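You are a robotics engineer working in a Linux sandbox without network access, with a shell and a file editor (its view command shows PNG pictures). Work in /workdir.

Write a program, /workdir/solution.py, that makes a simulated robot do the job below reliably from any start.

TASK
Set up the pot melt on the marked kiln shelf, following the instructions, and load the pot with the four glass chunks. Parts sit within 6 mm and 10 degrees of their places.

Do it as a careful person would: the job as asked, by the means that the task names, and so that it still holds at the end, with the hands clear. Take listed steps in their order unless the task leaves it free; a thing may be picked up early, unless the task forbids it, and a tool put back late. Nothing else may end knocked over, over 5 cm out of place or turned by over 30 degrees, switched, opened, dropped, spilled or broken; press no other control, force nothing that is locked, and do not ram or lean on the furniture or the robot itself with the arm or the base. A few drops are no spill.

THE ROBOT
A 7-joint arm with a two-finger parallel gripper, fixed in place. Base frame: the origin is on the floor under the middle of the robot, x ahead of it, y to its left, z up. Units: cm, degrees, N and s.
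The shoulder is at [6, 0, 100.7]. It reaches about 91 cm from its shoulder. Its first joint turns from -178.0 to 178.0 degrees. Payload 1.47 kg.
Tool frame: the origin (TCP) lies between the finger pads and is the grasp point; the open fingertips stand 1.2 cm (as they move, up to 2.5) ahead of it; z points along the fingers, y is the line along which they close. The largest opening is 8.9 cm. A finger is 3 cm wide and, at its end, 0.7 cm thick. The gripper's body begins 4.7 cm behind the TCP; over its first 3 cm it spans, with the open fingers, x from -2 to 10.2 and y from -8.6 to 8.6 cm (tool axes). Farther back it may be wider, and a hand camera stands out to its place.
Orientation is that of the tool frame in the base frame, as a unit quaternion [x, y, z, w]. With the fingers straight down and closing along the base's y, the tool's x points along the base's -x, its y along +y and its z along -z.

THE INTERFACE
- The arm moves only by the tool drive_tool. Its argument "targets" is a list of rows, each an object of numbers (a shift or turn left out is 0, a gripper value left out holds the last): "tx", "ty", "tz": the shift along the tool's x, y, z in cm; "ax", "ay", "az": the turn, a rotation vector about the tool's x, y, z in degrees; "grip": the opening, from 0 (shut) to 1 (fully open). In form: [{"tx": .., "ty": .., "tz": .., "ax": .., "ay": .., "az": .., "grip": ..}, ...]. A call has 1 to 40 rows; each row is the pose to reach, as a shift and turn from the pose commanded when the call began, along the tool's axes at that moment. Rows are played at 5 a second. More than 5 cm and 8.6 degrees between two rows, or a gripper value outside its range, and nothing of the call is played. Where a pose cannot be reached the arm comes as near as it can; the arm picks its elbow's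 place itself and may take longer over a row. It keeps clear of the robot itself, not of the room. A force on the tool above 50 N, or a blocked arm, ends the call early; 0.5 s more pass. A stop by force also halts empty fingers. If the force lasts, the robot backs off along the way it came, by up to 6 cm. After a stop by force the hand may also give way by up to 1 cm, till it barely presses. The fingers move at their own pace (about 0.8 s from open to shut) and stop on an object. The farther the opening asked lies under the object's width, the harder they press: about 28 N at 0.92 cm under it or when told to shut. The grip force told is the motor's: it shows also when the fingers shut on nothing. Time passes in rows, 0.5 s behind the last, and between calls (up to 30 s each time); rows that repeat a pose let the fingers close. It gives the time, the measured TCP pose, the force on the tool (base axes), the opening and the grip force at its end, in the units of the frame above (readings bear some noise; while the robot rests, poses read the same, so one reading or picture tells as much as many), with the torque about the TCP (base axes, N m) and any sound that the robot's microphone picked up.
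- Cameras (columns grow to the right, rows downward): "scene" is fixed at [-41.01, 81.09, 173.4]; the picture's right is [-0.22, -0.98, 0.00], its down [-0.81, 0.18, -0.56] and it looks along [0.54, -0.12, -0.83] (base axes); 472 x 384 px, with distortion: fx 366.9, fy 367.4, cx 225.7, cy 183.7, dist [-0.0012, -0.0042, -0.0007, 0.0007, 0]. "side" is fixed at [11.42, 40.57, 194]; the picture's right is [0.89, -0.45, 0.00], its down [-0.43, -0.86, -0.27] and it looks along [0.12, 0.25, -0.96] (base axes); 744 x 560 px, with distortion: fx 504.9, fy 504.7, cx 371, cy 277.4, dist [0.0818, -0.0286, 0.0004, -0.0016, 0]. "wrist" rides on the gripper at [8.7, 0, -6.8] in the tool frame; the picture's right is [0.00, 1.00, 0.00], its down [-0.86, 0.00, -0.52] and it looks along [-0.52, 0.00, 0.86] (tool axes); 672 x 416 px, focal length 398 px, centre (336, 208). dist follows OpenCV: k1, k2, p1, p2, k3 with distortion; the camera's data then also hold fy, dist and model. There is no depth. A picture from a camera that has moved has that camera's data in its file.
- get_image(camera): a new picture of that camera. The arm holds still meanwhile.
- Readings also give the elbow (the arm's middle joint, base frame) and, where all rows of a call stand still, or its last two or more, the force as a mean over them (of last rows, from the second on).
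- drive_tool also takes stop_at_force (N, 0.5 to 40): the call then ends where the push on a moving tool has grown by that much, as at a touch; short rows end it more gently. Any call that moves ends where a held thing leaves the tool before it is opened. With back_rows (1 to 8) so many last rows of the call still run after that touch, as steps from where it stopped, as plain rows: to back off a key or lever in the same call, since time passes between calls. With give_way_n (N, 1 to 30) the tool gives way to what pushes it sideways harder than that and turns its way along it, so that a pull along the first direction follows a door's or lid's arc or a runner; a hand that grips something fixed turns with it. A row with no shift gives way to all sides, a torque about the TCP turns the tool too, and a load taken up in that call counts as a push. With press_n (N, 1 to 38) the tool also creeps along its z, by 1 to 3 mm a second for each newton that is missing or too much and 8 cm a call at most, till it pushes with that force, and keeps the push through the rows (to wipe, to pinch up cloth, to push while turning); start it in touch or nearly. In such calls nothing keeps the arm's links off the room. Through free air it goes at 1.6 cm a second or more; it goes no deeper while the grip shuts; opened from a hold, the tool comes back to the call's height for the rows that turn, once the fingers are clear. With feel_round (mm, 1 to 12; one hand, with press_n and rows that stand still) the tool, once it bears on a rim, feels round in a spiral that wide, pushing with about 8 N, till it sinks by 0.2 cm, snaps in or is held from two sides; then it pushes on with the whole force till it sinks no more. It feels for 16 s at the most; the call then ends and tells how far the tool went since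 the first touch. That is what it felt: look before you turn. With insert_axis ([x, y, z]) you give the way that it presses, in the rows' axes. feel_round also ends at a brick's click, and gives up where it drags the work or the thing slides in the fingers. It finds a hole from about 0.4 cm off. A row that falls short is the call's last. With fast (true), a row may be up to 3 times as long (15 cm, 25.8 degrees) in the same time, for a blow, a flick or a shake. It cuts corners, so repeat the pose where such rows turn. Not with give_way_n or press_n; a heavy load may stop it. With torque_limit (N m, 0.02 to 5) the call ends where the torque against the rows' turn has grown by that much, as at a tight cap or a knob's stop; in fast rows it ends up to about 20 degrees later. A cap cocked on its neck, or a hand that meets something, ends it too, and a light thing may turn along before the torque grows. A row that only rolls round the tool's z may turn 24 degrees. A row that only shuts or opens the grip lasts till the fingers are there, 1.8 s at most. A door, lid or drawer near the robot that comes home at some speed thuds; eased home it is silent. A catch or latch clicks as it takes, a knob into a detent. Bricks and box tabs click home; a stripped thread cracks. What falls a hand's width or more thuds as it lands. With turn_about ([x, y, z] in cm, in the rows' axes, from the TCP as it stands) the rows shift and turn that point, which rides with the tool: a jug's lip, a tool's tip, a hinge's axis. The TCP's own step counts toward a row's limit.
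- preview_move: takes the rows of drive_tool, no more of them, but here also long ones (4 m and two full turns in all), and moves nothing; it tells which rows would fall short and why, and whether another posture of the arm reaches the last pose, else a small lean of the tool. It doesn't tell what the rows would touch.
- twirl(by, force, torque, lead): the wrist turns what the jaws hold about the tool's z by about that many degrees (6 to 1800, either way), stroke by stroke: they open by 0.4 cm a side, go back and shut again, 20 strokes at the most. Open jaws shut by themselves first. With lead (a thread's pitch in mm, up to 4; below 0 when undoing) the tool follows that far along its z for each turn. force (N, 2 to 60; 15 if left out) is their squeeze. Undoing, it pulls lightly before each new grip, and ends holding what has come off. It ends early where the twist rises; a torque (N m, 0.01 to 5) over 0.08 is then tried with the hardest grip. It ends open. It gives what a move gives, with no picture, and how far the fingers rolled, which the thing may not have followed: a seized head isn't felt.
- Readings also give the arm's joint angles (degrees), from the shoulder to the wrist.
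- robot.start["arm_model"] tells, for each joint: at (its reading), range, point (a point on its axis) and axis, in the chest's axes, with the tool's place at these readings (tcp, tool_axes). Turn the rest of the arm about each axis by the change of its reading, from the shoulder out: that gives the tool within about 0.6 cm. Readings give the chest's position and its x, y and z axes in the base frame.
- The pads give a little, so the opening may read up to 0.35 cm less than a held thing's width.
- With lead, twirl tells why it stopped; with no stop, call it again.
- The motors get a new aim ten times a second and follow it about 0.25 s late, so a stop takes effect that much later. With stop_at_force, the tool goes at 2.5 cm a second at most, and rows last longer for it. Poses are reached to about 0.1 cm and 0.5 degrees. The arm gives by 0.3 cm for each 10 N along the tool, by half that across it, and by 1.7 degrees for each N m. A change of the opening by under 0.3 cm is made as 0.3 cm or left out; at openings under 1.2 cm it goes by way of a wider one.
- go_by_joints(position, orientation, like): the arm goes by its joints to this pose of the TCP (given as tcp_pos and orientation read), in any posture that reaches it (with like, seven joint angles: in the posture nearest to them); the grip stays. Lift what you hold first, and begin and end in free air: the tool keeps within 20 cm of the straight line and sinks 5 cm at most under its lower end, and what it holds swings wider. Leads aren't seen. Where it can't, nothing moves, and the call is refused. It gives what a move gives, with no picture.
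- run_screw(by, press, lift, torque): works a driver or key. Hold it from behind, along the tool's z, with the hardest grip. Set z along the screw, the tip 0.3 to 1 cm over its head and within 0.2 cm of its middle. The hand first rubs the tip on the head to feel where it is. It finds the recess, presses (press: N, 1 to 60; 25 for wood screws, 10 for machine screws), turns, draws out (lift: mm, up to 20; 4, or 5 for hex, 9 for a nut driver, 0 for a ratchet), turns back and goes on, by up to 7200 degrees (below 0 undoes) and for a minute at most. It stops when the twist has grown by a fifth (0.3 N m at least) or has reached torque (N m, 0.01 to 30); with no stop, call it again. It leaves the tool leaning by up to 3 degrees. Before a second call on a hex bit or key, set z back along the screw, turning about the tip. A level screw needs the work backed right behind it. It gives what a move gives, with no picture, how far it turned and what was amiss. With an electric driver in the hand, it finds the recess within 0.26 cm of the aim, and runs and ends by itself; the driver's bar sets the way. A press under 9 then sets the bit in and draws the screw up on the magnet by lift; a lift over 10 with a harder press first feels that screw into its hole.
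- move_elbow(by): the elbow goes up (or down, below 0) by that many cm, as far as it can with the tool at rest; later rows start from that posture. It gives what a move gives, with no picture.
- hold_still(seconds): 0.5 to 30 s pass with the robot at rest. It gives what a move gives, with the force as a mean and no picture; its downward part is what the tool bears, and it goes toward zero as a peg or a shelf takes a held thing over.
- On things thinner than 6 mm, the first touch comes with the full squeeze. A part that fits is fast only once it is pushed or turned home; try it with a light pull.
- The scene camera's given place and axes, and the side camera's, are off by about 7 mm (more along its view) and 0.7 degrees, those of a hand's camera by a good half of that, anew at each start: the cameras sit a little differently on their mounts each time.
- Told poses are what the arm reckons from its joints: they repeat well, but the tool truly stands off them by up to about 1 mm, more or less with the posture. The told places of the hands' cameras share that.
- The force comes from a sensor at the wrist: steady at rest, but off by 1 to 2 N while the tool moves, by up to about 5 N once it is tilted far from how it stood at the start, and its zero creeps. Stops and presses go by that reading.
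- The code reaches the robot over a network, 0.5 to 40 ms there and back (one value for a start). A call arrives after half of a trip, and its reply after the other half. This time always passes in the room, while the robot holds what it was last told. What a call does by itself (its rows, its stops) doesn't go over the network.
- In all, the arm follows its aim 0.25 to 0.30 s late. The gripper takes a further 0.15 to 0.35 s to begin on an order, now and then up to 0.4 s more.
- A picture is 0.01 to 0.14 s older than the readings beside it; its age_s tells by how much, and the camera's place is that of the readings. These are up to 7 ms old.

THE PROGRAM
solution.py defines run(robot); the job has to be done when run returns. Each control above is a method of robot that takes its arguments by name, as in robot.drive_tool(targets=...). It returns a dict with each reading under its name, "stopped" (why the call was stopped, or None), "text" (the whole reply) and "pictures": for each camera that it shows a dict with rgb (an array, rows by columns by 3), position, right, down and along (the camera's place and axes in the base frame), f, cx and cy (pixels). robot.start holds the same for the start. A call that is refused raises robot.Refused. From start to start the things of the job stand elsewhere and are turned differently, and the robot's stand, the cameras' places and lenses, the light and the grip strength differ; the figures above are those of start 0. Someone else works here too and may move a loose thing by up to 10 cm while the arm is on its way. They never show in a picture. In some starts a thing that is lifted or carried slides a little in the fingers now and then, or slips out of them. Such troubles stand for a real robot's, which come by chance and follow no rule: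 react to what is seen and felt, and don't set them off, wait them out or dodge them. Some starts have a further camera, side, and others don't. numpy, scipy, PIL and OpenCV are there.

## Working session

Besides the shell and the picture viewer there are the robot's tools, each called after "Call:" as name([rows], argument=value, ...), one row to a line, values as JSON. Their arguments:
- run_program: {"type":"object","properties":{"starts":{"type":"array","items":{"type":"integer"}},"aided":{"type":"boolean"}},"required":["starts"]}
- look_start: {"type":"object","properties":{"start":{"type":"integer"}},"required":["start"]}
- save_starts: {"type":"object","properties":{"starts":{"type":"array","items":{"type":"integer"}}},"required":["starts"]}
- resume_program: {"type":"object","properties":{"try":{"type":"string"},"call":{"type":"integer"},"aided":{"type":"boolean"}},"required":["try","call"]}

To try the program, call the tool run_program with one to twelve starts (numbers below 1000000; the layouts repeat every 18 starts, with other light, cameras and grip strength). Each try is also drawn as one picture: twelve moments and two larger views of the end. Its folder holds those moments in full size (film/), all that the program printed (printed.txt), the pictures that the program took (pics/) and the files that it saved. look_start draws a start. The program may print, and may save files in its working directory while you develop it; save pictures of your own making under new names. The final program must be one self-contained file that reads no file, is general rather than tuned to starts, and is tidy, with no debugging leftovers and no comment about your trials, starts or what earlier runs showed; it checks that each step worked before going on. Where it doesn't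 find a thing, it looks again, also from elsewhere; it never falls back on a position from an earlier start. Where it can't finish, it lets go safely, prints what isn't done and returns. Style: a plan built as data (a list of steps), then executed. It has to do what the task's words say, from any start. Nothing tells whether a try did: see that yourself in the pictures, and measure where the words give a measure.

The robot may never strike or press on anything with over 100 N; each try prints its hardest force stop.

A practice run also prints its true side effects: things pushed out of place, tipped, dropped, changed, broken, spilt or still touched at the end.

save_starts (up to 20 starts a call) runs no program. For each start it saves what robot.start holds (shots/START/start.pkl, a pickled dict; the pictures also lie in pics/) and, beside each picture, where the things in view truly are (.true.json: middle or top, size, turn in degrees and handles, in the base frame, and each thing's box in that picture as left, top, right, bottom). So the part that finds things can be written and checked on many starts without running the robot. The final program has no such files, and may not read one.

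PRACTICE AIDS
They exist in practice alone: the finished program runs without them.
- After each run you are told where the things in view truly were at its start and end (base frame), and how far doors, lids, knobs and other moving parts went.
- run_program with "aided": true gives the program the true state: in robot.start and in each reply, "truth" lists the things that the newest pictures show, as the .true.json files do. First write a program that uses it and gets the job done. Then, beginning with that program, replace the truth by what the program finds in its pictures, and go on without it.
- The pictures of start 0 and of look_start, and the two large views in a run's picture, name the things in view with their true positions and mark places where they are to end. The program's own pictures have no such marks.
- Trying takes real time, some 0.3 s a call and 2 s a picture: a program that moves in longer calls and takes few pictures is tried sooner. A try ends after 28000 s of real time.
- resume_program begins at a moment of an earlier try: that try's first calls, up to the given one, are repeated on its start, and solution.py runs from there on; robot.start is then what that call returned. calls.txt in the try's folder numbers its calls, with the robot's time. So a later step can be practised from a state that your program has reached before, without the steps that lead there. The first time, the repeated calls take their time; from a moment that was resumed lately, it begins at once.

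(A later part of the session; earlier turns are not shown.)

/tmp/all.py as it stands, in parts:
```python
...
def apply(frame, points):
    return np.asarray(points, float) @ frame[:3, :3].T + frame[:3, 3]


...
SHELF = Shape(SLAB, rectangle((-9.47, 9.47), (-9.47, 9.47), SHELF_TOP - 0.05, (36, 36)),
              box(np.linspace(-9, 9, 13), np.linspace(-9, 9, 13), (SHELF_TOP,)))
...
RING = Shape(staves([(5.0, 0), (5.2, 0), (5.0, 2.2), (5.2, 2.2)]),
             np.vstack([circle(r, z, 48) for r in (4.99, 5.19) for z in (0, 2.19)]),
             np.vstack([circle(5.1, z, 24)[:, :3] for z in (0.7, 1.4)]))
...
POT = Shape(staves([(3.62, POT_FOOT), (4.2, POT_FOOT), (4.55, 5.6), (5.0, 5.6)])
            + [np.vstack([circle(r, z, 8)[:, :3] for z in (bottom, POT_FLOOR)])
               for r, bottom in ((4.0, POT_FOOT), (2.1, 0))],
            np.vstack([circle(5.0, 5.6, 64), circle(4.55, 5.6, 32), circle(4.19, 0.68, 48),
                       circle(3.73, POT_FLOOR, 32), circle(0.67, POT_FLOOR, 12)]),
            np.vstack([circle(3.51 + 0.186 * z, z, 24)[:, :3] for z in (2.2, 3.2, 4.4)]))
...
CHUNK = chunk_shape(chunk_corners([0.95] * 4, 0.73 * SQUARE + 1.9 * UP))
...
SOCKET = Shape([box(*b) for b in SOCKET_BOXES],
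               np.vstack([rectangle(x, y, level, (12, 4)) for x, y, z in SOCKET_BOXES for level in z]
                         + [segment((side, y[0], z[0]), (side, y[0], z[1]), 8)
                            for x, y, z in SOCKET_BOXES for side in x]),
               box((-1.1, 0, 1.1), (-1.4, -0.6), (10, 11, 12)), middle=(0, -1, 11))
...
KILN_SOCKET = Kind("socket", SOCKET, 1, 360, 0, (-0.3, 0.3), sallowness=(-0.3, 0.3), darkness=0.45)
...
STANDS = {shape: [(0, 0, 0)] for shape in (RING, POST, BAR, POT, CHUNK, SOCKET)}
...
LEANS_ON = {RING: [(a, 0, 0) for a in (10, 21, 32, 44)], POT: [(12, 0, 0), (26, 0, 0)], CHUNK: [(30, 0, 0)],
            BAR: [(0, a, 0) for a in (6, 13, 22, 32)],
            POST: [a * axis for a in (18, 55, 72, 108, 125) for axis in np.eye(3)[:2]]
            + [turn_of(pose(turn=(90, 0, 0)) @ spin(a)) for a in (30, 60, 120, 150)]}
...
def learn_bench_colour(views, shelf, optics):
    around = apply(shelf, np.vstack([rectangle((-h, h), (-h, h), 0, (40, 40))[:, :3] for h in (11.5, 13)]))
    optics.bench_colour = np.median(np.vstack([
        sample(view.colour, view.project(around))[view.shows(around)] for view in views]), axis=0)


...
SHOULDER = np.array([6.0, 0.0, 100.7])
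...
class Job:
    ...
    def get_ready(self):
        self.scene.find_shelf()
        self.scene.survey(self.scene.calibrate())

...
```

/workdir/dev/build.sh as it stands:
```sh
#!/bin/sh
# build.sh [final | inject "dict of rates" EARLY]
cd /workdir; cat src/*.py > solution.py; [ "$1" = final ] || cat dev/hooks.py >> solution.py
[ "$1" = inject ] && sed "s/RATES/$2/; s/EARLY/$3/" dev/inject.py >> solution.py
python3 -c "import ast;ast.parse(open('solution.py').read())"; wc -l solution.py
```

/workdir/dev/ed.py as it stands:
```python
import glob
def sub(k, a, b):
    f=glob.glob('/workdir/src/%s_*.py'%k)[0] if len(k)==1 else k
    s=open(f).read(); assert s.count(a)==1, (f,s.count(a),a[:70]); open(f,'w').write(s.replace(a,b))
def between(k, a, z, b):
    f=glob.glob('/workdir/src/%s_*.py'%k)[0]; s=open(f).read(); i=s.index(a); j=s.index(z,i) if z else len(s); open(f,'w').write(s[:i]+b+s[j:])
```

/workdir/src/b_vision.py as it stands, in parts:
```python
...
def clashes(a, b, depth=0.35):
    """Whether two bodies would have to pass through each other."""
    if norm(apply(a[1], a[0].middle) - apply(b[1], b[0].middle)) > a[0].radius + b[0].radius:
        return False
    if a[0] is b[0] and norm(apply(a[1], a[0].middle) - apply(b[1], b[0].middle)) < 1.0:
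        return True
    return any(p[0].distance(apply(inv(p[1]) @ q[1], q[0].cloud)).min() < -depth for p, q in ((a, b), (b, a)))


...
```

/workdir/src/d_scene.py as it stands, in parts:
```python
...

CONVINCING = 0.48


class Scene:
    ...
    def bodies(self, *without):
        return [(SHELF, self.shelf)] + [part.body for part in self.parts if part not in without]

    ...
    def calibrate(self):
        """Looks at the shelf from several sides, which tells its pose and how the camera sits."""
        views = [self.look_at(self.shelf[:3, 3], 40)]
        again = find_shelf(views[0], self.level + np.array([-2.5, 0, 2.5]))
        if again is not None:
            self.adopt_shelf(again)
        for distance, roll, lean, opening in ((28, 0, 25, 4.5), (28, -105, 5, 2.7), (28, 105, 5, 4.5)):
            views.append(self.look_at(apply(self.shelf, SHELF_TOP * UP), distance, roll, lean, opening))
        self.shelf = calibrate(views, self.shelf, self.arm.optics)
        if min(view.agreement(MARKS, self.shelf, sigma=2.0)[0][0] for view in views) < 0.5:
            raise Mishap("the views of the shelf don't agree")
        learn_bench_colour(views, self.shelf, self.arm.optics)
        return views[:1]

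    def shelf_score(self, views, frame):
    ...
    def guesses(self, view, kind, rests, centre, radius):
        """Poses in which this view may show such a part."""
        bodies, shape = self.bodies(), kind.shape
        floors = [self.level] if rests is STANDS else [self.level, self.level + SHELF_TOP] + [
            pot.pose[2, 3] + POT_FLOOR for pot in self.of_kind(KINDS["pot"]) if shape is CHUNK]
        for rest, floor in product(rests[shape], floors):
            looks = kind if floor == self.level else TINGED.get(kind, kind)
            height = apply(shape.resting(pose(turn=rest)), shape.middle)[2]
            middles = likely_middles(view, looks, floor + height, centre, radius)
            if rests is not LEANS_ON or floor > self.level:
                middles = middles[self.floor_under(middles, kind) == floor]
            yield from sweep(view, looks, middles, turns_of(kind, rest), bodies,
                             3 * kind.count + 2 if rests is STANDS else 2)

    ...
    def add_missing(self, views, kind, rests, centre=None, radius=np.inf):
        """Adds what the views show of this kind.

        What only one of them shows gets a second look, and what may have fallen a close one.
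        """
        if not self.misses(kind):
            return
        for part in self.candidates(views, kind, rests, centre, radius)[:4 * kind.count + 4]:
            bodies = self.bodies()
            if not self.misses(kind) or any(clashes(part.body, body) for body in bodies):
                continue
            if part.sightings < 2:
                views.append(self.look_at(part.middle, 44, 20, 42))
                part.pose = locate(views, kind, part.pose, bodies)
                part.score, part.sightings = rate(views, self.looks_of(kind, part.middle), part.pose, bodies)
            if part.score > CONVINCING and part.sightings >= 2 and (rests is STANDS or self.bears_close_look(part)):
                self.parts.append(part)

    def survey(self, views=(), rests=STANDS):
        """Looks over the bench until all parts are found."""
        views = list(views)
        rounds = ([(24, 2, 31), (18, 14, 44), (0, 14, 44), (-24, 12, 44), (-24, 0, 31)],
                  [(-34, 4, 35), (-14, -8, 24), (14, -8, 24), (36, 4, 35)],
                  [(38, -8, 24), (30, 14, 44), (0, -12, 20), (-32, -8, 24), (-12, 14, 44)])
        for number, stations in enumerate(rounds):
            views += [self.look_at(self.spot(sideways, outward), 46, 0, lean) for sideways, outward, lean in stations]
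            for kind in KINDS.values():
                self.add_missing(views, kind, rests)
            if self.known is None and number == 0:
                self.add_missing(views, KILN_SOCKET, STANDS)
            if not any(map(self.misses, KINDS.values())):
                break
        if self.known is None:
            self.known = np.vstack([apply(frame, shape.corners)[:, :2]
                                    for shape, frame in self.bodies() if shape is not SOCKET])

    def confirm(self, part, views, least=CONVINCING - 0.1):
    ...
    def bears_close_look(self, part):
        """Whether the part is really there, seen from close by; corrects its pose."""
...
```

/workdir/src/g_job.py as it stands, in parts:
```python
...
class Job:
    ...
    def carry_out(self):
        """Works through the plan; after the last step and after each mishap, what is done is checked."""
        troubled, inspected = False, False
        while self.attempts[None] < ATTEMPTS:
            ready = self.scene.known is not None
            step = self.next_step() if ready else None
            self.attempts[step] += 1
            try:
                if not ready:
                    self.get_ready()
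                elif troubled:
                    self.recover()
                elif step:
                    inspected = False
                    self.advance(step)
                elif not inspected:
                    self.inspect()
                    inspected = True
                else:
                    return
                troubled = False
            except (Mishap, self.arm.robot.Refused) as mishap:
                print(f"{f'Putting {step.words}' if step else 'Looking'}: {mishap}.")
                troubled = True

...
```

```bash
cd /workdir/dev; cat > /tmp/e2.py <<'EOF'
from ed import *
between('b', '    if norm(apply(a[1], a[0].middle) - apply(b[1], b[0].middle)) > a[0].radius', '    return any(p[0].distance', '''    apart = norm(apply(a[1], a[0].middle) - apply(b[1], b[0].middle))
    if apart > a[0].radius + b[0].radius:
        return False
    if apart < (1.0 if a[0] is b[0] else 3.0 if {a[0], b[0]} == {RING, POT} else 0.0):
        return True
''')
sub('d', '''            if rests is not LEANS_ON or floor > self.level:
''', '''            if kind is not KILN_SOCKET:
                middles = middles[norm((middles - SHOULDER)[:, :2], axis=1) < FARTHEST]
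            if rests is not LEANS_ON or floor > self.level:
''')
sub('d', 'CONVINCING = 0.48\n', 'CONVINCING = 0.48\nFARTHEST = 86.0  # from the shoulder; no part could be taken beyond\n')
sub('d', '''        What only one of them shows gets a second look, and what may have fallen a close one.
''', '''        What only one of them shows gets a second look, and what is faint or may have fallen a close one.
''')
sub('d', '''            if part.score > CONVINCING and part.sightings >= 2 and (rests is STANDS or self.bears_close_look(part)):
                self.parts.append(part)
''', '''            plain = rests is STANDS and part.score > {CHUNK: 0.6, SOCKET: 0.0}.get(kind.shape, 0.72)
            if part.score > CONVINCING and part.sightings >= 2 and (plain or self.bears_close_look(part)):
                self.parts.append(part)
                if rests is STANDS and kind is not KILN_SOCKET:
                    self.known = np.vstack([self.known, apply(part.pose, kind.shape.corners)[:, :2]])
''')
sub('d', '''        learn_bench_colour(views, self.shelf, self.arm.optics)
''', '''        learn_bench_colour(views, self.shelf, self.arm.optics)
        self.known = apply(self.shelf, SHELF.corners)[:, :2]
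''')
sub('d', '''            if self.known is None and number == 0:
''', '''            if rests is STANDS and number == 0:
''')
sub('d', '''        if self.known is None:
            self.known = np.vstack([apply(frame, shape.corners)[:, :2]
                                    for shape, frame in self.bodies() if shape is not SOCKET])
''', '')
sub('g', '''        troubled, inspected = False, False
''', '''        ready = troubled = inspected = False
''')
sub('g', '''            ready = self.scene.known is not None
''', '')
sub('g', '''                    self.get_ready()
                elif troubled''', '''                    self.get_ready()
                    ready = True
                elif troubled''')
EOF
PYTHONPATH=. python3 /tmp/e2.py && ./build.sh inject "ring=0.7, post=0.2, bar=0.45, pot=0.8, chunk=0.3, shelf=0.08" 0.35; sed -n '/def add_missing/,/def confirm/p' ../src/d_scene.py
```

```text
1939 solution.py
    def add_missing(self, views, kind, rests, centre=None, radius=np.inf):
        """Adds what the views show of this kind.

        What only one of them shows gets a second look, and what is faint or may have fallen a close one.
        """
        if not self.misses(kind):
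            return
        for part in self.candidates(views, kind, rests, centre, radius)[:4 * kind.count + 4]:
            bodies = self.bodies()
            if not self.misses(kind) or any(clashes(part.body, body) for body in bodies):
                continue
            if part.sightings < 2:
                views.append(self.look_at(part.middle, 44, 20, 42))
                part.pose = locate(views, kind, part.pose, bodies)
                part.score, part.sightings = rate(views, self.looks_of(kind, part.middle), part.pose, bodies)
            plain = rests is STANDS and part.score > {CHUNK: 0.6, SOCKET: 0.0}.get(kind.shape, 0.72)
            if part.score > CONVINCING and part.sightings >= 2 and (plain or self.bears_close_look(part)):
                self.parts.append(part)
                if rests is STANDS and kind is not KILN_SOCKET:
                    self.known = np.vstack([self.known, apply(part.pose, kind.shape.corners)[:, :2]])

    def survey(self, views=(), rests=STANDS):
        """Looks over the bench until all parts are found."""
        views = list(views)
        rounds = ([(24, 2, 31), (18, 14, 44), (0, 14, 44), (-24, 12, 44), (-24, 0, 31)],
                  [(-34, 4, 35), (-14, -8, 24), (14, -8, 24), (36, 4, 35)],
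                  [(38, -8, 24), (30, 14, 44), (0, -12, 20), (-32, -8, 24), (-12, 14, 44)])
        for number, stations in enumerate(rounds):
            views += [self.look_at(self.spot(sideways, outward), 46, 0, lean) for sideways, outward, lean in stations]
            for kind in KINDS.values():
                self.add_missing(views, kind, rests)
            if rests is STANDS and number == 0:
                self.add_missing(views, KILN_SOCKET, STANDS)
            if not any(map(self.misses, KINDS.values())):
                break

    def confirm(self, part, views, least=CONVINCING - 0.1):
```

Call:
run_program(starts=[24,25,26,27,28,29], aided=true)

```text
start 24: the program ran to its end; ended at 1517 s after 871 calls; force stops 0; side effects: none; picture: runs/018_start24/film.png
truly, at the start (base frame, cm): marked kiln shelf middle [38.1, 37.4, 69.2], turned 141.0 degrees; steel ring middle [25.5, 50.7, 69.6], turned -51.0 degrees; notched kiln post middle [10.5, 49.9, 71.0], turned -75.0 degrees; notched kiln post middle [14.0, 67.3, 71.0], turned -72.0 degrees; notched kiln post middle [15.0, 54.7, 71.0], turned -15.0 degrees; notched kiln post middle [7.0, 55.4, 71.0], turned -68.0 degrees; ceramic bar middle [49.8, 30.9, 69.1], turned 46.0 degrees; ceramic bar middle [54.6, 29.1, 69.1], turned 37.0 degrees; clay melt pot middle [62.9, 22.4, 71.3], turned -127.0 degrees; blue glass chunk middle [57.2, 12.1, 69.5], turned -45.0 degrees; white glass chunk middle [46.7, 14.5, 69.4], turned -53.0 degrees; green glass chunk middle [52.9, 16.4, 69.5], turned -5.0 degrees; yellow glass chunk middle [41.0, 19.7, 69.5], turned -41.0 degrees; glass kiln cord middle [22.8, 69.2, 69.7]; glass kiln plug middle [38.8, 59.8, 79.5], turned -45.0 degrees
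truly, at the end (base frame, cm): marked kiln shelf middle [38.1, 37.4, 69.2], turned 141.0 degrees; steel ring middle [38.2, 37.5, 71.0], turned -104.0 degrees; notched kiln post middle [45.8, 35.4, 72.4], turned -36.0 degrees; notched kiln post middle [41.8, 30.4, 72.4], turned -39.0 degrees; notched kiln post middle [34.5, 44.3, 72.4], turned -39.0 degrees; notched kiln post middle [30.8, 39.8, 72.4], turned -40.0 degrees; ceramic bar middle [36.0, 35.2, 75.0], turned -40.0 degrees; ceramic bar middle [40.2, 39.8, 74.7], turned -38.0 degrees; clay melt pot middle [38.2, 37.5, 77.8], turned -139.0 degrees; blue glass chunk middle [40.4, 37.8, 77.2], turned 69.0 degrees; white glass chunk middle [38.2, 39.5, 77.0], turned -27.0 degrees; green glass chunk middle [38.7, 36.0, 77.3], turned -43.0 degrees; yellow glass chunk middle [36.7, 37.2, 77.2], turned 53.0 degrees; glass kiln plug middle [38.8, 59.8, 79.5], turned -45.0 degrees; leaflet middle [69.4, 46.2, 81.8], turned -44.0 degrees; glass rod middle [49.0, 82.6, 86.8], turned -45.0 degrees
truly, parts that move: kiln power switch turns from 0 (shut) to 24 (open) degrees: 0 at the start, 0 to 0 on the way, 0 at the end
Putting a post on the far right square: injected slip.
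Putting a post on the far right square: injected slip.
Putting a post on the far right square: a move was stopped: stopped in row 5: the held thing left the tool; the commanded pose is now the measured one.
Putting a bar in the near notches: injected slip.
Putting the pot on the bars: the pot met something above its place.
Putting the pot on the bars: the pot met something above its place.
Putting the pot on the bars: the pot met something above its place.
Putting the pot on the bars: the pot met something above its place.
Putting the pot on the bars: the pot met something above its place.
Putting the pot on the bars: the pot met something above its place.
Putting the pot on the bars: the pot met something above its place.
Putting the pot on the bars: the pot met something above its place.
Putting the pot on the bars: the pot met something above its place.
Putting the blue chunk in the pot: injected slip.
The pot melt is set up and loaded.
time 1515.5 calls 593 pics 250 cpu 149

start 25: the program ran to its end; ended at 2052 s after 1105 calls; force stops 0; side effects: none; picture: runs/018_start25/film.png
truly, at the start (base frame, cm): marked kiln shelf middle [51.4, 40.4, 69.2], turned -39.0 degrees; steel ring middle [28.5, 44.9, 69.6], turned -38.0 degrees; notched kiln post middle [17.5, 49.6, 71.0], turned -22.0 degrees; notched kiln post middle [14.1, 63.8, 71.0], turned -21.0 degrees; notched kiln post middle [27.7, 57.1, 71.0], turned -60.0 degrees; notched kiln post middle [24.8, 65.6, 71.0], turned -69.0 degrees; ceramic bar middle [59.6, 28.8, 69.1], turned 40.0 degrees; ceramic bar middle [62.9, 23.8, 69.1], turned 47.0 degrees; clay melt pot middle [72.8, 21.1, 71.3], turned -54.0 degrees; blue glass chunk middle [57.1, 11.1, 69.5], turned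 -76.0 degrees; white glass chunk middle [63.1, 8.8, 69.4], turned -28.0 degrees; green glass chunk middle [63.3, 15.8, 69.5], turned -46.0 degrees; yellow glass chunk middle [45.0, 20.5, 69.5], turned 30.0 degrees
truly, at the end (base frame, cm): marked kiln shelf middle [51.3, 40.4, 69.2], turned -39.0 degrees; steel ring middle [51.3, 40.4, 71.0], turned -46.0 degrees; notched kiln post middle [47.5, 47.1, 72.4], turned -39.0 degrees; notched kiln post middle [55.1, 33.6, 72.4], turned 141.0 degrees; notched kiln post middle [58.9, 38.1, 72.4], turned -40.0 degrees; notched kiln post middle [44.0, 42.7, 72.4], turned -39.0 degrees; ceramic bar middle [53.3, 42.6, 74.7], turned -38.0 degrees; ceramic bar middle [49.6, 38.1, 74.7], turned -39.0 degrees; clay melt pot middle [51.3, 40.4, 77.5], turned -29.0 degrees; blue glass chunk middle [53.9, 39.3, 76.9], turned -140.0 degrees; white glass chunk middle [51.8, 41.9, 76.8], turned 47.0 degrees; green glass chunk middle [51.7, 38.2, 77.0], turned 144.0 degrees; yellow glass chunk middle [49.5, 40.5, 76.9], turned 140.0 degrees; glass kiln plug middle [45.9, 59.8, 79.5], turned -45.0 degrees; leaflet middle [76.4, 48.1, 81.8], turned -45.0 degrees; glass rod middle [56.1, 82.6, 86.8], turned -45.0 degrees
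truly, parts that move: program dial turns from 0 (shut) to 240 (open) degrees: 0 at the start, 0 to 0 on the way, 0 at the end; kiln power switch turns from 0 (shut) to 24 (open) degrees: 0 at the start, 0 to 0 on the way, 0 at the end; kiln stop button slides from 0 (shut) to 3 (open) mm: -0 at the start, -0 to -0 on the way, -0 at the end
Putting the ring on the circle: injected slip.
Putting a post on the far right square: injected slip.
Putting a bar in the far notches: injected slip.
Putting the pot on the bars: injected slip.
A post now sits 0.2 cm and 8 degrees off.
A bar now sits 0.7 cm and 2 degrees off.
Putting a post on the near right square: the bar had shifted.
Putting a post on the near right square: the bar had shifted.
A post is not seen where it was; looking for it.
Putting a post on the near right square: the bar had shifted.
Putting a post on the near right square: the bar had shifted.
Putting a post on the near right square: the bar had shifted.
Putting a post on the near right square: the bar met something above its place.
Putting a post on the near right square: the bar was not where it had been.
Putting a post on the near left square: the bar had shifted.
Putting a post on the near left square: there is no way to take a post and put it down; making room first.
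Making room: there is no way to take a post and put it down.
Putting a post on the near right square: injected slip.
The shelf is not where it was; looking for it.
Putting a post on the near right square: the shelf had been moved.
Putting the green chunk in the pot: injected slip.
The pot melt is set up and loaded.
time 2051.1 calls 704 pics 364 cpu 261

start 26: the program ran to its end; ended at 981 s after 550 calls; force stops 0; side effects: none; picture: runs/018_start26/film.png
truly, at the start (base frame, cm): marked kiln shelf middle [47.5, 44.4, 69.2], turned -47.0 degrees; steel ring middle [30.9, 54.7, 69.6], turned -41.0 degrees; notched kiln post middle [18.4, 55.5, 71.0], turned -29.0 degrees; notched kiln post middle [12.7, 59.0, 71.0], turned -52.0 degrees; notched kiln post middle [20.3, 62.1, 71.0], turned -15.0 degrees; notched kiln post middle [19.9, 70.2, 71.0], turned -78.0 degrees; ceramic bar middle [58.1, 37.7, 69.1], turned -134.0 degrees; ceramic bar middle [61.0, 34.6, 69.1], turned 52.0 degrees; clay melt pot middle [73.5, 27.5, 71.3], turned -82.0 degrees; blue glass chunk middle [63.5, 19.9, 69.5], turned -52.0 degrees; white glass chunk middle [54.3, 20.8, 69.4], turned -54.0 degrees; green glass chunk middle [59.7, 23.0, 69.5], turned -14.0 degrees; yellow glass chunk middle [49.9, 26.1, 69.5], turned 68.0 degrees; glass kiln plug middle [45.9, 66.8, 79.5], turned -45.0 degrees
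truly, at the end (base frame, cm): marked kiln shelf middle [47.5, 44.4, 69.2], turned -47.0 degrees; steel ring middle [47.5, 44.4, 71.0], turned -101.0 degrees; notched kiln post middle [54.5, 41.1, 72.4], turned -47.0 degrees; notched kiln post middle [40.4, 47.7, 72.4], turned -47.0 degrees; notched kiln post middle [44.6, 51.6, 72.4], turned -47.0 degrees; notched kiln post middle [50.3, 37.1, 72.4], turned -47.0 degrees; ceramic bar middle [45.3, 42.5, 74.7], turned -47.0 degrees; ceramic bar middle [49.5, 46.4, 74.7], turned 133.0 degrees; clay melt pot middle [47.4, 44.3, 77.5], turned -99.0 degrees; blue glass chunk middle [49.6, 44.2, 76.9], turned -50.0 degrees; white glass chunk middle [47.2, 46.2, 76.8], turned -52.0 degrees; green glass chunk middle [47.6, 42.4, 76.9], turned -49.0 degrees; yellow glass chunk middle [45.6, 44.5, 76.9], turned -139.0 degrees; glass kiln plug middle [45.9, 66.8, 79.5], turned -45.0 degrees; leaflet middle [77.6, 60.5, 81.8], turned -50.0 degrees; glass rod middle [56.1, 89.7, 86.8], turned -45.0 degrees
truly, parts that move: program dial turns from 0 (shut) to 240 (open) degrees: 0 at the start, 0 to 0 on the way, 0 at the end; kiln power switch turns from 0 (shut) to 24 (open) degrees: 0 at the start, 0 to 0 on the way, 0 at the end
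Putting the ring on the circle: injected slip.
Making room: there is no way to take a yellow chunk and put it down.
Putting a post on the far left square: the ring was not where it had been.
The shelf is not where it was; looking for it.
Putting the ring on the circle: the shelf had been moved.
Putting a post on the far left square: injected slip.
Putting a post on the far right square: injected slip.
The pot melt is set up and loaded.
time 979.5 calls 359 pics 172 cpu 116

start 27: the program ran to its end; ended at 854 s after 467 calls; force stops 0; side effects: none; picture: runs/018_start27/film.png
truly, at the start (base frame, cm): marked kiln shelf middle [47.9, 42.0, 69.2], turned -46.0 degrees; steel ring middle [24.2, 48.7, 69.6], turned -7.0 degrees; notched kiln post middle [14.5, 54.7, 71.0], turned -53.0 degrees; notched kiln post middle [9.1, 57.6, 71.0], turned -17.0 degrees; notched kiln post middle [32.4, 59.6, 71.0], turned -13.0 degrees; notched kiln post middle [28.9, 67.4, 71.0], turned -20.0 degrees; ceramic bar middle [55.1, 32.5, 69.1], turned 45.0 degrees; ceramic bar middle [55.3, 26.4, 69.1], turned 42.0 degrees; clay melt pot middle [66.3, 24.4, 71.3], turned 31.0 degrees; blue glass chunk middle [52.1, 13.3, 69.5], turned -32.0 degrees; white glass chunk middle [61.5, 13.8, 69.4], turned -83.0 degrees; green glass chunk middle [58.1, 17.4, 69.5], turned -42.0 degrees; yellow glass chunk middle [39.4, 31.2, 69.5], turned -139.0 degrees
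truly, at the end (base frame, cm): marked kiln shelf middle [47.9, 42.0, 69.2], turned -46.0 degrees; steel ring middle [47.9, 42.1, 71.0], turned -45.0 degrees; notched kiln post middle [55.0, 39.0, 72.4], turned -45.0 degrees; notched kiln post middle [40.9, 45.3, 72.4], turned -46.0 degrees; notched kiln post middle [45.0, 49.3, 72.4], turned -46.0 degrees; notched kiln post middle [50.7, 35.0, 72.4], turned -43.0 degrees; ceramic bar middle [44.9, 41.0, 74.7], turned -46.0 degrees; ceramic bar middle [47.4, 46.9, 74.3], turned 137.0 degrees; clay melt pot middle [56.6, 32.5, 71.6], turned 7.0 degrees; blue glass chunk middle [52.1, 13.3, 69.5], turned -32.0 degrees; white glass chunk middle [61.5, 13.8, 69.4], turned -83.0 degrees; green glass chunk middle [58.1, 17.4, 69.5], turned -42.0 degrees; yellow glass chunk middle [39.4, 31.2, 69.5], turned -139.0 degrees; glass kiln plug middle [42.4, 63.3, 79.5], turned -45.0 degrees; leaflet middle [69.8, 59.6, 81.8], turned -45.0 degrees; glass rod middle [52.5, 86.2, 86.8], turned -45.0 degrees
truly, parts that move: program dial turns from 0 (shut) to 240 (open) degrees: 0 at the start, 0 to 0 on the way, 0 at the end; kiln power switch turns from 0 (shut) to 24 (open) degrees: 0 at the start, 0 to 0 on the way, 0 at the end
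Putting the ring on the circle: injected slip.
Putting a post on the far right square: the post was not where it had been.
Making room: there is no way to take a bar and put it down.
Putting a post on the far right square: the ring was not where it had been.
The shelf is not where it was; looking for it.
Putting the ring on the circle: the shelf had been moved.
Putting the pot on the bars: injected slip.
A bar now sits 1.4 cm and 0 degrees off.
A bar now sits 0.9 cm and 3 degrees off.
Putting a bar in the far notches: the bar had shifted.
Putting a bar in the far notches: the bar had shifted.
Putting a bar in the far notches: the bar had shifted.
Putting a bar in the far notches: the bar had shifted.
Putting a bar in the far notches: the bar had shifted.
Putting a bar in the far notches: the bar had shifted.
Putting a bar in the far notches: the bar had shifted.
Putting a bar in the far notches: the bar had shifted.
Putting a bar in the far notches: the bar had shifted.
Putting a bar in the far notches: the bar had shifted.
Not done: a bar in the far notches; a bar in the near notches; the pot on the bars; the yellow chunk in the pot; the green chunk in the pot; the white chunk in the pot; the blue chunk in the pot.
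time 853.6 calls 278 pics 167 cpu 122

start 28: the program ran to its end; ended at 899 s after 504 calls; force stops 0; side effects: none; picture: runs/018_start28/film.png
truly, at the start (base frame, cm): marked kiln shelf middle [36.4, 33.0, 69.2], turned 131.0 degrees; steel ring middle [19.1, 44.0, 69.6], turned -35.0 degrees; notched kiln post middle [5.5, 46.0, 71.0], turned -38.0 degrees; notched kiln post middle [2.0, 54.7, 71.0], turned -61.0 degrees; notched kiln post middle [7.2, 52.2, 71.0], turned -35.0 degrees; notched kiln post middle [19.7, 57.9, 71.0], turned -77.0 degrees; ceramic bar middle [44.2, 22.3, 69.1], turned 49.0 degrees; ceramic bar middle [49.7, 21.7, 69.1], turned 40.0 degrees; clay melt pot middle [60.4, 17.7, 71.3], turned -82.0 degrees; blue glass chunk middle [45.9, 7.7, 69.5], turned -59.0 degrees; white glass chunk middle [41.7, 12.4, 69.4], turned -24.0 degrees; green glass chunk middle [49.2, 13.7, 69.5], turned -33.0 degrees; yellow glass chunk middle [36.3, 13.6, 69.5], turned 137.0 degrees
truly, at the end (base frame, cm): marked kiln shelf middle [36.4, 33.0, 69.2], turned 131.0 degrees; steel ring middle [36.5, 33.0, 71.0], turned -75.0 degrees; notched kiln post middle [33.9, 40.4, 72.4], turned -49.0 degrees; notched kiln post middle [29.6, 36.5, 72.4], turned -49.0 degrees; notched kiln post middle [43.3, 29.5, 72.4], turned 131.0 degrees; notched kiln post middle [38.9, 25.8, 72.4], turned -48.0 degrees; ceramic bar middle [34.2, 31.3, 74.7], turned 131.0 degrees; ceramic bar middle [38.4, 35.7, 75.1], turned 133.0 degrees; clay melt pot middle [44.9, 24.6, 73.0], turned -83.0 degrees; blue glass chunk middle [45.9, 7.7, 69.5], turned -59.0 degrees; white glass chunk middle [41.7, 12.4, 69.4], turned -24.0 degrees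; green glass chunk middle [49.2, 13.7, 69.5], turned -33.0 degrees; yellow glass chunk middle [36.3, 13.6, 69.5], turned 137.0 degrees; glass kiln plug middle [35.3, 56.2, 79.5], turned -45.0 degrees; leaflet middle [68.4, 47.8, 81.8], turned -42.0 degrees; glass rod middle [45.5, 79.1, 86.8], turned -45.0 degrees
truly, parts that move: program dial turns from 0 (shut) to 240 (open) degrees: 0 at the start, 0 to 0 on the way, 0 at the end; kiln power switch turns from 0 (shut) to 24 (open) degrees: 0 at the start, 0 to 0 on the way, 0 at the end
Putting the ring on the circle: injected slip.
Putting a bar in the far notches: injected slip.
A pot is not seen where it was; looking for it.
Putting the pot on the bars: injected slip.
A bar now sits 0.5 cm and 0 degrees off.
Putting a bar in the far notches: the way down was not free.
Putting a bar in the far notches: the bar had shifted.
Putting a bar in the far notches: the bar had shifted.
Putting a bar in the far notches: the bar had shifted.
Putting a bar in the far notches: the bar had shifted.
Putting a bar in the far notches: the bar had shifted.
Putting a bar in the far notches: the bar had shifted.
Putting a bar in the far notches: the bar had shifted.
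Putting a bar in the far notches: the bar had shifted.
Not done: a bar in the far notches; the pot on the bars; the yellow chunk in the pot; the green chunk in the pot; the white chunk in the pot; the blue chunk in the pot.
time 898.3 calls 312 pics 172 cpu 89

start 29: the program ran to its end; ended at 1598 s after 1019 calls; force stops 0; side effects: none; picture: runs/018_start29/film.png
truly, at the start (base frame, cm): marked kiln shelf middle [52.3, 49.5, 69.2], turned -45.0 degrees; steel ring middle [31.9, 53.8, 69.6], turned -39.0 degrees; notched kiln post middle [19.6, 60.1, 71.0], turned -26.0 degrees; notched kiln post middle [23.8, 63.4, 71.0], turned -69.0 degrees; notched kiln post middle [29.4, 64.8, 71.0], turned -41.0 degrees; notched kiln post middle [34.1, 67.3, 71.0], turned -51.0 degrees; ceramic bar middle [57.3, 34.6, 69.1], turned -130.0 degrees; ceramic bar middle [65.4, 36.4, 69.1], turned 45.0 degrees; clay melt pot middle [74.9, 33.2, 71.3], turned -19.0 degrees; blue glass chunk middle [55.9, 24.6, 69.5], turned -63.0 degrees; white glass chunk middle [62.8, 20.3, 69.4], turned -76.0 degrees; green glass chunk middle [67.0, 22.9, 69.5], turned -10.0 degrees; yellow glass chunk middle [46.7, 37.4, 69.5], turned -78.0 degrees
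truly, at the end (base frame, cm): marked kiln shelf middle [52.3, 49.5, 69.2], turned -45.0 degrees; steel ring middle [52.4, 49.4, 71.0], turned -71.0 degrees; notched kiln post middle [19.6, 60.1, 71.0], turned -26.0 degrees; notched kiln post middle [23.7, 63.4, 71.0], turned -69.0 degrees; notched kiln post middle [33.3, 52.2, 71.0], turned 150.0 degrees; notched kiln post middle [40.8, 66.5, 69.8], turned 60.0 degrees; ceramic bar middle [57.3, 34.6, 69.1], turned -130.0 degrees; ceramic bar middle [65.4, 36.4, 69.1], turned 45.0 degrees; clay melt pot middle [74.9, 33.2, 71.3], turned -19.0 degrees; blue glass chunk middle [55.9, 24.6, 69.5], turned -63.0 degrees; white glass chunk middle [62.8, 20.3, 69.4], turned -76.0 degrees; green glass chunk middle [67.0, 22.9, 69.5], turned -10.0 degrees; yellow glass chunk middle [46.7, 37.4, 69.5], turned -78.0 degrees; glass kiln plug middle [49.4, 70.4, 79.5], turned -45.0 degrees; leaflet middle [78.4, 61.9, 81.8], turned -53.0 degrees; glass rod middle [59.6, 93.2, 86.8], turned -45.0 degrees
truly, parts that move: kiln power switch turns from 0 (shut) to 24 (open) degrees: 0 at the start, 0 to 0 on the way, 0 at the end; program dial turns from 0 (shut) to 240 (open) degrees: 0 at the start, 0 to 0 on the way, 0 at the end
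Putting a post on the far left square: a move was stopped: stopped in row 4: the held thing left the tool; the commanded pose is now the measured one.
Making room: there is no way to take a post and put it down.
Putting a post on the far left square: a move was stopped: stopped in row 7: the held thing left the tool; the commanded pose is now the measured one.
Putting a post on the far left square: injected slip.
Making room: there is no way to take a post and put it down.
Putting a post on the far left square: injected slip.
Making room: there is no way to take a post and put it down.
Making room: there is no way to take a post and put it down.
Putting the ring on the circle: the shelf is not seen where it was.
The shelf is not where it was; looking for it.
Putting the ring on the circle: the shelf had been moved.
Making room: there is no way to take a post and put it down.
Making room: there is no way to take a post and put it down.
Making room: there is no way to take a post and put it down.
Making room: there is no way to take a post and put it down.
Making room: there is no way to take a post and put it down.
Making room: there is no way to take a post and put it down.
Making room: there is no way to take a post and put it down.
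Making room: there is no way to take a post and put it down.
Making room: there is no way to take a post and put it down.
Not done: a post on the far left square; a post on the far right square; a post on the near left square; a post on the near right square; a bar in the far notches; a bar in the near notches; the pot on the bars; the yellow chunk in the pot; the green chunk in the pot; the white chunk in the pot; the blue chunk in the pot.
time 1597.5 calls 671 pics 316 cpu 75
```

```bash
cd /workdir; grep -n -A45 "INJECT drop bar" runs/018_start24/trace.txt | cut -c1-210 | head -75; grep VERDICT runs/018_start2*/trace.txt | cut -c1-260
```

```text
98:[622] INJECT drop bar [39.1 33.2 80.9] shelf frame [ 3.4 -2.7 12.4]
99-[625] PRINT Putting a bar in the near notches: injected slip.
100-[653]   CLOSE bar (39.38 34.27 72.09 y164.7 t13.8) sc 0.81 True err [ 0.01 -0.09 -0.03] a-0 tilt90 pic 112
101-[653]   FIND_AGAIN bar (36.52 35.27 68.47 y46.3 t0.0) missing [] pic 112
102-[668] INSPECT pic 115 ring 0.68 post 0.74 post 0.75 post 0.78 bar 0.86 post 0.79
103-[671] bar cost 2.7 open 3.2 tilt 21/16 roll 62/92 spare 22.0/25.3
104-[675]   aim pic 117 (39.36 34.27 72.09 y164.7 t13.8) err [-0.01 -0.09 -0.03] a-0 tilt90 q [ 51  20   6 119 -28  53  89]
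105-[679]   aim pic 118 (39.56 34.23 72.09 y164.6 t13.8) err [ 0.19 -0.13 -0.03] a-0 tilt90 q [ 52  27   4 120 -31  45  93]
106-[684]   held pic 119 sc 0.74 [ 1.28 -0.    3.82] (39.68 34.19 75.02 y164.6 t14.0) err [ 0.22 -0.17 -0.  ] a-1 tilt94 open 1.28
107-[687]   held pic 120 sc 0.53 [ 1.28 -0.    3.82] (36.31 35.16 78.13 y139.6 t0.2) err [ 0.11 -0.24 -0.07] a-1 tilt81 open 1.28
108-[690]   held pic 121 sc 0.47 [ 1.28 -0.    3.82] (36.39 35.13 75.36 y140.2 t0.3) err [ 0.19 -0.27 -0.04] a-2 tilt80 open 1.28
109-[697]    stopped: touch [0.2, -0.1, -0.3]
110-[697]   release [-0.03  0.04  0.4 ] a 0.3 z 6.00 q [ 54  19   3 127 -27  39 119]
111-[703]   check pic 122 (-0.32 -3.00 5.60 y-180.0 t0.0) err [-0.06  0.02 -0.42] a0 tilt81 sc 0.87
112-[708] pot cost 0.1 open 3.0 tilt 9/9 roll -35/4 spare 16.1/22.3
113-[711]   aim pic 124 (62.97 22.46 68.48 y0.0 t0.0) err [ 0.07  0.06 -0.02] a0 tilt0 q [ 35  30  -8 106  -6  40 -28]
114-[716]   aim pic 125 (62.97 22.46 68.48 y0.0 t0.0) err [ 0.07  0.06 -0.02] a-0 tilt0 q [ 34  38  -8 106  -7  32 -26]
115-[720]   held pic 126 sc 0.65 [-0.07  3.59  5.8 ] (62.93 22.42 71.49 y0.0 t0.3) err [ 0.24  0.03 -0.11] a-0 tilt0 open 0.84
116-[725]   held pic 127 sc 0.73 [-0.06  3.59  5.82] (38.28 37.57 78.69 y-8.4 t0.2) err [ 0.09  0.06 -0.01] a-0 tilt1 open 0.84
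117-[727]   held pic 128 sc 0.72 [-0.06  3.58  5.81] (38.25 37.46 75.98 y-9.4 t0.2) err [ 0.04  0.06 -0.02] a-0 tilt0 open 0.84
118-[734]    stopped: touch [0.1, 0.0, -1.8]
119-[734] PRINT Putting the pot on the bars: the pot met something above its place.
120-[747]    stopped: touch [0.3, -0.1, -2.2]
121-[747]   release [ 24.76 -15.01  -5.61] a 9.0 z 0.59 q [ 34  38  -8 105  -7  33 -26]
122-[764] INSPECT pic 131 ring 0.66 post 0.73 post 0.57 post 0.60 bar 0.86 post 0.77 bar 0.57
123-[767] pot cost 0.1 open 3.0 tilt 9/9 roll -35/4 spare 16.0/22.4
124-[770]   aim pic 133 (63.11 22.47 68.48 y0.1 t0.0) err [ 0.01  0.07 -0.02] a-0 tilt0 q [ 19  30   9 105 -19  41 -19]
125-[775]   aim pic 134 (63.12 22.44 68.48 y0.1 t0.0) err [ 0.02  0.04 -0.02] a-0 tilt0 q [ 21  39   7 105 -22  33 -17]
126-[779]   held pic 135 sc 0.67 [-0.11  3.6   5.82] (63.21 22.50 71.51 y0.4 t0.3) err [ 0.22  0.01 -0.09] a0 tilt0 open 0.84
127-[784]   held pic 136 sc 0.75 [-0.11  3.6   5.85] (38.24 37.58 78.61 y-9.0 t0.4) err [0.03 0.07 0.01] a0 tilt1 open 0.84
128-[786]   held pic 137 sc 0.73 [-0.11  3.6   5.84] (38.28 37.51 75.96 y-8.9 t0.0) err [ 0.08  0.02 -0.04] a-0 tilt0 open 0.84
129-[790]    stopped: touch [0.2, -0.1, -2.1]
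130-[790] PRINT Putting the pot on the bars: the pot met something above its place.
131-[803]    stopped: touch [0.2, 0.0, -2.1]
132-[803]   release [ 24.89 -15.09  -6.17] a 8.9 z 0.03 q [ 20  39   7 104 -23  34 -16]
133-[820] INSPECT pic 140 ring 0.65 post 0.74 post 0.50 post 0.53 bar 0.86 post 0.75 bar 0.56
134-[823] pot cost 0.1 open 3.0 tilt 9/9 roll -35/4 spare 15.9/22.4
135-[826]   aim pic 142 (63.16 22.42 68.48 y0.1 t0.0) err [ 0.06  0.02 -0.02] a0 tilt0 q [  1  34  30 104 -35  46 -10]
136-[831]   aim pic 143 (63.17 22.41 68.48 y0.1 t0.0) err [ 0.07  0.01 -0.02] a0 tilt0 q [  4  42  25 103 -40  40  -6]
137-[835]   held pic 144 sc 0.64 [-0.05  3.61  5.77] (63.17 22.39 71.45 y0.1 t0.5) err [ 0.2  -0.01 -0.05] a-0 tilt0 open 0.84
138-[840]   held pic 145 sc 0.69 [-0.06  3.62  5.82] (38.18 37.52 78.62 y-9.0 t0.2) err [0.09 0.01 0.02] a0 tilt0 open 0.84
139-[842]   held pic 146 sc 0.69 [-0.05  3.62  5.82] (38.34 37.52 75.99 y-8.9 t0.3) err [ 0.03  0.03 -0.01] a-0 tilt0 open 0.84
140-[849]    stopped: touch [0.1, 0.0, -2.0]
141-[849] PRINT Putting the pot on the bars: the pot met something above its place.
142-[862]    stopped: touch [0.2, 0.0, -1.8]
143-[862]   release [ 24.97 -15.07  -6.16] a 9.1 z 0.04 q [  4  42  25 102 -40  40  -6]
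runs/018_start24/trace.txt:[1516] VERDICT ring 0.14 post 0.39/3 post 0.23 post 0.21 post 0.17 bar 0.41 bar 0.31 pot 0.33 bl(-1.5 -1.8 0.3 a-18 t85) wh(1.2 -1.7 0.1 a12 t4) gr(-1.3 0.7 0.4 a4 t4) ye(1.0 1.0 0.3 a-2 t4)
runs/018_start25/trace.txt:[2051] VERDICT ring 0.00 post 0.09 post 0.03 post 0.18 post 0.12 bar 0.18 bar 0.13 pot 0.00 bl(2.7 0.8 0.0 a-11 t104) wh(-0.6 1.5 -0.1 a-4 t0) gr(1.7 -1.5 0.1 a3 t97) ye(-1.5 -1.1 0.0 a1 t0)
runs/018_start26/trace.txt:[980] VERDICT ring 0.00 post 0.03 post 0.07 post 0.12 post 0.06 bar 0.11 bar 0.12 pot 0.14 bl(1.6 1.4 0.0 a3 t0) wh(-1.5 1.0 -0.1 a5 t0) gr(1.5 -1.3 0.0 a2 t0) ye(-1.4 -1.3 0.0 a-2 t0)
runs/018_start27/trace.txt:[854] VERDICT ring 0.10 post 0.17 post 0.16 post 0.11 post 0.23/3 bar 1.37 bar 3.90/3 pot 14.17 bl(23.6 -16.9 -7.4 a14 t0) wh(29.7 -9.8 -7.5 a37 t0) gr(24.8 -9.8 -7.4 a4 t0) ye(1.9 -13.6 -7.4 a-3 t0)
runs/018_start28/trace.txt:[898] VERDICT ring 0.10 post 0.07 post 0.12 post 0.03 post 0.14 bar 0.20 bar 0.91/2 pot 12.77 bl(-25.3 9.4 -7.4 a10 t0) wh(-19.0 9.5 -7.5 a25 t0) gr(-23.0 3.0 -7.4 a16 t0) ye(-14.6 12.8 -7.4 a6 t0)
runs/018_start29/trace.txt:[1598] VERDICT ring 0.14 post 26.69/19 post 24.09/24 post 11.95/15 post 13.25/75 bar 15.69/85 bar 19.57/90 pot 28.55 bl(20.2 -15.1 -7.4 a18 t0) wh(28.1 -13.2 -7.5 a31 t0) gr(29.2 -8.4 -7.4 a35 t0) ye(4.6 -12.5 -7.4 a33 t0)
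```

```bash
cd /workdir; grep -A22 "INJECT drop pot" runs/018_start27/trace.txt | cut -c1-210; echo; grep -A26 "INJECT drop pot" runs/018_start28/trace.txt | cut -c1-210
```

```text
[572] INJECT drop pot [55.7 33.6 82.9] shelf frame [11.6 -0.2 14.5]
[575] PRINT Putting the pot on the bars: injected slip.
[611]   CLOSE pot (56.10 32.90 68.65 y18.8 t9.6) sc 0.81 True err [-0.17  0.07 -0.19] a-0 tilt9 pic 110
[611]   FIND_AGAIN pot (59.35 31.03 68.38 y0.1 t0.0) missing [] pic 110
[621] PRINT A bar now sits 1.4 cm and 0 degrees off.
[621] PRINT A bar now sits 0.9 cm and 3 degrees off.
[621] INSPECT pic 113 post 0.76 post 0.76 post 0.70 post 0.84 ring 0.68
[623] bar cost 1.5 open 3.2 tilt 0/0 roll 90/-88 spare 9.9/10.1
[628]   !! aim_at the bar had shifted
[628] PRINT Putting a bar in the far notches: the bar had shifted.
[643] INSPECT pic 118 post 0.75 post 0.79 post 0.65 post 0.83 ring 0.65
[645] bar cost 1.4 open 3.2 tilt 0/0 roll 90/89 spare 9.9/10.2
[651]   !! aim_at the bar had shifted
[651] PRINT Putting a bar in the far notches: the bar had shifted.
[665] INSPECT pic 123 post 0.76 post 0.76 post 0.67 post 0.83 ring 0.65
[668] bar cost 1.4 open 3.2 tilt 0/0 roll 90/89 spare 9.9/10.2
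[673]   !! aim_at the bar had shifted
[673] PRINT Putting a bar in the far notches: the bar had shifted.
[688] INSPECT pic 128 post 0.76 post 0.76 post 0.71 post 0.84 ring 0.64
[690] bar cost 1.4 open 3.2 tilt 0/0 roll 90/-88 spare 9.9/10.1
[696]   !! aim_at the bar had shifted
[696] PRINT Putting a bar in the far notches: the bar had shifted.
[710] INSPECT pic 133 post 0.75 post 0.77 post 0.67 post 0.84 ring 0.64

[601] INJECT drop pot [38.1 31.  83.6] shelf frame [ 2.7 -0.1 15. ]
[604] PRINT Putting the pot on the bars: injected slip.
[655] survey pics 118 post 0.70/2 post 0.63/4 post 0.77/3 post 0.71/2 bar 0.80/5 yell 0.80/2 gree 0.82/4 blue 0.77/3 whit 0.67/2 sock 0.71/5 ring 0.71/2 bar 0.86/3
[655]   FIND_AGAIN pot (41.26 27.95 68.52 y0.0 t0.0) missing ['pot'] pic 117
[667] PRINT A bar now sits 0.5 cm and 0 degrees off.
[667] INSPECT pic 120 post 0.84 post 0.70 post 0.79 post 0.75 bar 0.80 ring 0.75
[669] bar cost 0.8 open 3.2 tilt 0/0 roll -83/-84 spare 24.5/24.5
[674]   aim pic 122 (38.39 35.49 74.12 y130.8 t0.0) err [0.09 0.09 0.02] a-0 tilt0 q [ 10  18  38 125 -16  41 -72]
[678]   aim pic 123 (38.37 35.47 74.12 y130.7 t0.0) err [0.07 0.07 0.02] a-0 tilt0 q [ 14  25  33 125 -24  36 -66]
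[681]   held pic 124 sc 0.85 [-0.    0.    2.72] (38.38 35.62 77.22 y130.8 t0.4) err [-0.02  0.11  0.02] a-0 tilt0 open 1.19
[683]   held pic 125 sc 0.87 [-0.    0.    2.72] (38.60 35.03 78.06 y130.3 t0.3) err [-0.1   0.13  0.06] a0 tilt1 open 1.19
[685]    stopped: touch [0.7, 0.2, -1.1]
[685] PRINT Putting a bar in the far notches: the way down was not free.
[688]    stopped: touch [0.6, 0.9, 0.1]
[688]   release [0.05 0.24 1.41] a 1.1 z 7.01 q [ 13  23  34 126 -23  37 -67]
[706] INSPECT pic 128 post 0.58 post 0.70 post 0.76 post 0.74 bar 0.80 ring 0.74
[709] bar cost 0.8 open 3.2 tilt 0/0 roll -86/-84 spare 24.2/24.6
[714]   !! aim_at the bar had shifted
[714] PRINT Putting a bar in the far notches: the bar had shifted.
[729] INSPECT pic 133 post 0.77 post 0.72 post 0.77 post 0.75 bar 0.81 ring 0.73
[732] bar cost 0.8 open 3.2 tilt 0/0 roll -86/-84 spare 24.2/24.6
[737]   !! aim_at the bar had shifted
[737] PRINT Putting a bar in the far notches: the bar had shifted.
[751] INSPECT pic 138 post 0.77 post 0.72 post 0.76 post 0.77 bar 0.81 ring 0.72
[755] bar cost 0.8 open 3.2 tilt 0/0 roll -86/-84 spare 24.2/24.6
[760]   !! aim_at the bar had shifted
[760] PRINT Putting a bar in the far notches: the bar had shifted.
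```

```bash
cd /workdir; dev/build.sh final; grep -E "PRINT|CLOSE|cost|SLIP|INJECT|release" runs/018_start29/trace.txt | cut -c1-190 | head -60
```

```text
1811 solution.py
[78] ring cost 0.1 open 3.0 tilt 0/0 roll -21/6 spare 14.7/4.3
[104]   release [ 0.04 -0.    0.02] a 0.4 z 1.42 q [ 40  61  18  66 -20  55  15]
[116] post cost 3.3 open 3.4 tilt 8/8 roll 21/7 spare 6.9/4.8
[128]    SLIP at [29.2 64.6 81.5]
[128] PRINT Putting a post on the far left square: a move was stopped: stopped in row 4: the held thing left the tool; the commanded pose is now the measured one.
[153]   CLOSE post (32.65 63.50 69.68 y-95.8 t89.2) sc 0.79 True err [ 0.01 -0.19 -0.09] a-82 tilt90 pic 26
[156] PRINT Making room: there is no way to take a post and put it down.
[157] post cost 6.4 open 3.7 tilt 32/32 roll 14/6 spare 11.0/26.1
[174]    SLIP at [29.4 51.8 80.5]
[174] PRINT Putting a post on the far left square: a move was stopped: stopped in row 7: the held thing left the tool; the commanded pose is now the measured one.
[197]   CLOSE post (28.61 57.95 69.76 y-123.7 t90.0) sc 0.81 True err [ 0.01 -0.12 -0.04] a-57 tilt90 pic 36
[200] post cost 14.6 open 4.6 tilt 17/15 roll 79/-88 spare 1.4/13.3
[234]   release [-0.03 -0.02 -0.02] a 0.3 z 1.26 q [ 24  54  40  97 -23  42 -81]
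[264]   CLOSE post (34.93 51.04 69.76 y-120.8 t90.0) sc 0.81 True err [ 0.01 -0.15 -0.04] a89 tilt90 pic 47
[267] post cost 6.4 open 4.6 tilt 44/34 roll 95/91 spare 8.8/12.0
[299]   release [-0.06  0.06  0.04] a 0.5 z 0.31 q [18 57 41 94 -1 47 77]
[329]   CLOSE post (33.29 52.06 68.48 y149.6 t0.0) sc 0.86 True err [-0.01 -0.14 -0.08] a-0 tilt0 pic 58
[335] post cost 12.5 open 4.6 tilt 8/8 roll -44/-72 spare 10.8/3.0
[350] INJECT drop post [36.3 62.4 79.6] shelf frame [-20.5  -2.1  11.1]
[353] PRINT Putting a post on the far left square: injected slip.
[381]   CLOSE post (42.90 65.18 69.76 y59.6 t90.0) sc 0.93 True err [-0.   -0.08 -0.04] a-0 tilt90 pic 67
[395] PRINT Making room: there is no way to take a post and put it down.
[398] ring cost 3.3 open 3.0 tilt 0/0 roll -3/2 spare 4.6/5.6
[413] INJECT drop ring [37.3 58.9 78.5] shelf frame [-17.4  -3.9  10. ]
[416] PRINT Putting a post on the far left square: injected slip.
[440]   CLOSE ring (37.32 57.93 68.48 y0.1 t0.0) sc 0.84 True err [ 0.02 -0.07 -0.02] a0 tilt0 pic 80
[454] ring cost 0.2 open 3.0 tilt 0/0 roll 21/6 spare 4.8/4.3
[480]   release [-0.01  0.05  0.03] a 0.3 z 1.43 q [56 60 -7 66  7 54  3]
[490] PRINT Making room: there is no way to take a post and put it down.
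[492] ring cost 3.3 open 3.0 tilt 0/0 roll -3/2 spare 4.6/5.6
[519]   release [ 0.04 -0.   -0.05] a 0.1 z -0.05 q [64 58 -3 71  3 51  0]
[546]   CLOSE ring (32.91 61.21 68.48 y0.0 t0.0) sc 0.85 True err [ 0.01 -0.09 -0.02] a-0 tilt0 pic 102
[548] ring cost 0.0 open 3.0 tilt 0/0 roll 2/-3 spare 5.8/4.6
[574]   release [ 0.02  0.08 -0.05] a 0.3 z 1.35 q [ 49  60 -10  66  11  55  -7]
[585] PRINT Making room: there is no way to take a post and put it down.
[588] ring cost 3.3 open 3.0 tilt 0/0 roll -2/2 spare 4.6/5.6
[612]   release [0.02 0.02 0.02] a 0.2 z 0.02 q [65 59 -5 70  6 51 -1]
[639]   CLOSE ring (32.82 61.26 68.48 y0.0 t0.0) sc 0.85 True err [ 0.02 -0.14 -0.02] a0 tilt0 pic 121
[639] INJECT shelf belief; true (52.33 49.40 68.48 y-44.9 t0.0)
[642] ring cost 0.4 open 3.0 tilt 0/0 roll -67/-28 spare 10.1/6.7
[659] PRINT Putting the ring on the circle: the shelf is not seen where it was.
[672]   release [-14.44   7.15  -1.4 ] a 50.7 z 0.00 q [ 66  49   2  88  -2  42 -66]
[690] PRINT The shelf is not where it was; looking for it.
[696] PRINT Putting the ring on the circle: the shelf had been moved.
[710] ring cost 0.0 open 3.0 tilt 0/0 roll 2/-3 spare 5.7/4.6
[731]   release [-0.03 -0.01 -0.03] a 0.1 z 1.37 q [48 60 -8 67  9 54 -7]
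[742] PRINT Making room: there is no way to take a post and put it down.
[745] ring cost 3.3 open 3.0 tilt 0/0 roll -3/2 spare 4.6/5.6
[769]   release [ 0.06  0.02 -0.01] a 0.1 z -0.01 q [64 58 -4 71  4 51  0]
[796]   CLOSE ring (32.97 61.35 68.48 y0.0 t0.0) sc 0.85 True err [ 0.07 -0.15 -0.02] a-0 tilt0 pic 153
[799] ring cost 0.0 open 3.0 tilt 0/0 roll 2/-3 spare 5.6/4.6
[825]   release [ 0.06  0.03 -0.01] a 0.3 z 1.39 q [ 49  60 -10  67  11  54  -8]
[836] PRINT Making room: there is no way to take a post and put it down.
[838] ring cost 3.3 open 3.0 tilt 0/0 roll -3/2 spare 4.5/5.6
[865]   release [ 0.09  0.05 -0.04] a 0.1 z -0.04 q [66 59 -5 70  6 52 -1]
[892]   CLOSE ring (33.00 61.31 68.48 y0.0 t0.0) sc 0.85 True err [ 0.   -0.09 -0.02] a-0 tilt0 pic 172
[895] ring cost 0.0 open 3.0 tilt 0/0 roll 2/-3 spare 5.6/4.6
[921]   release [ 0.02 -0.01 -0.05] a 0.3 z 1.35 q [ 51  60 -13  66  14  55  -9]
[932] PRINT Making room: there is no way to take a post and put it down.
[934] ring cost 3.3 open 3.0 tilt 0/0 roll -3/2 spare 4.5/5.6
```

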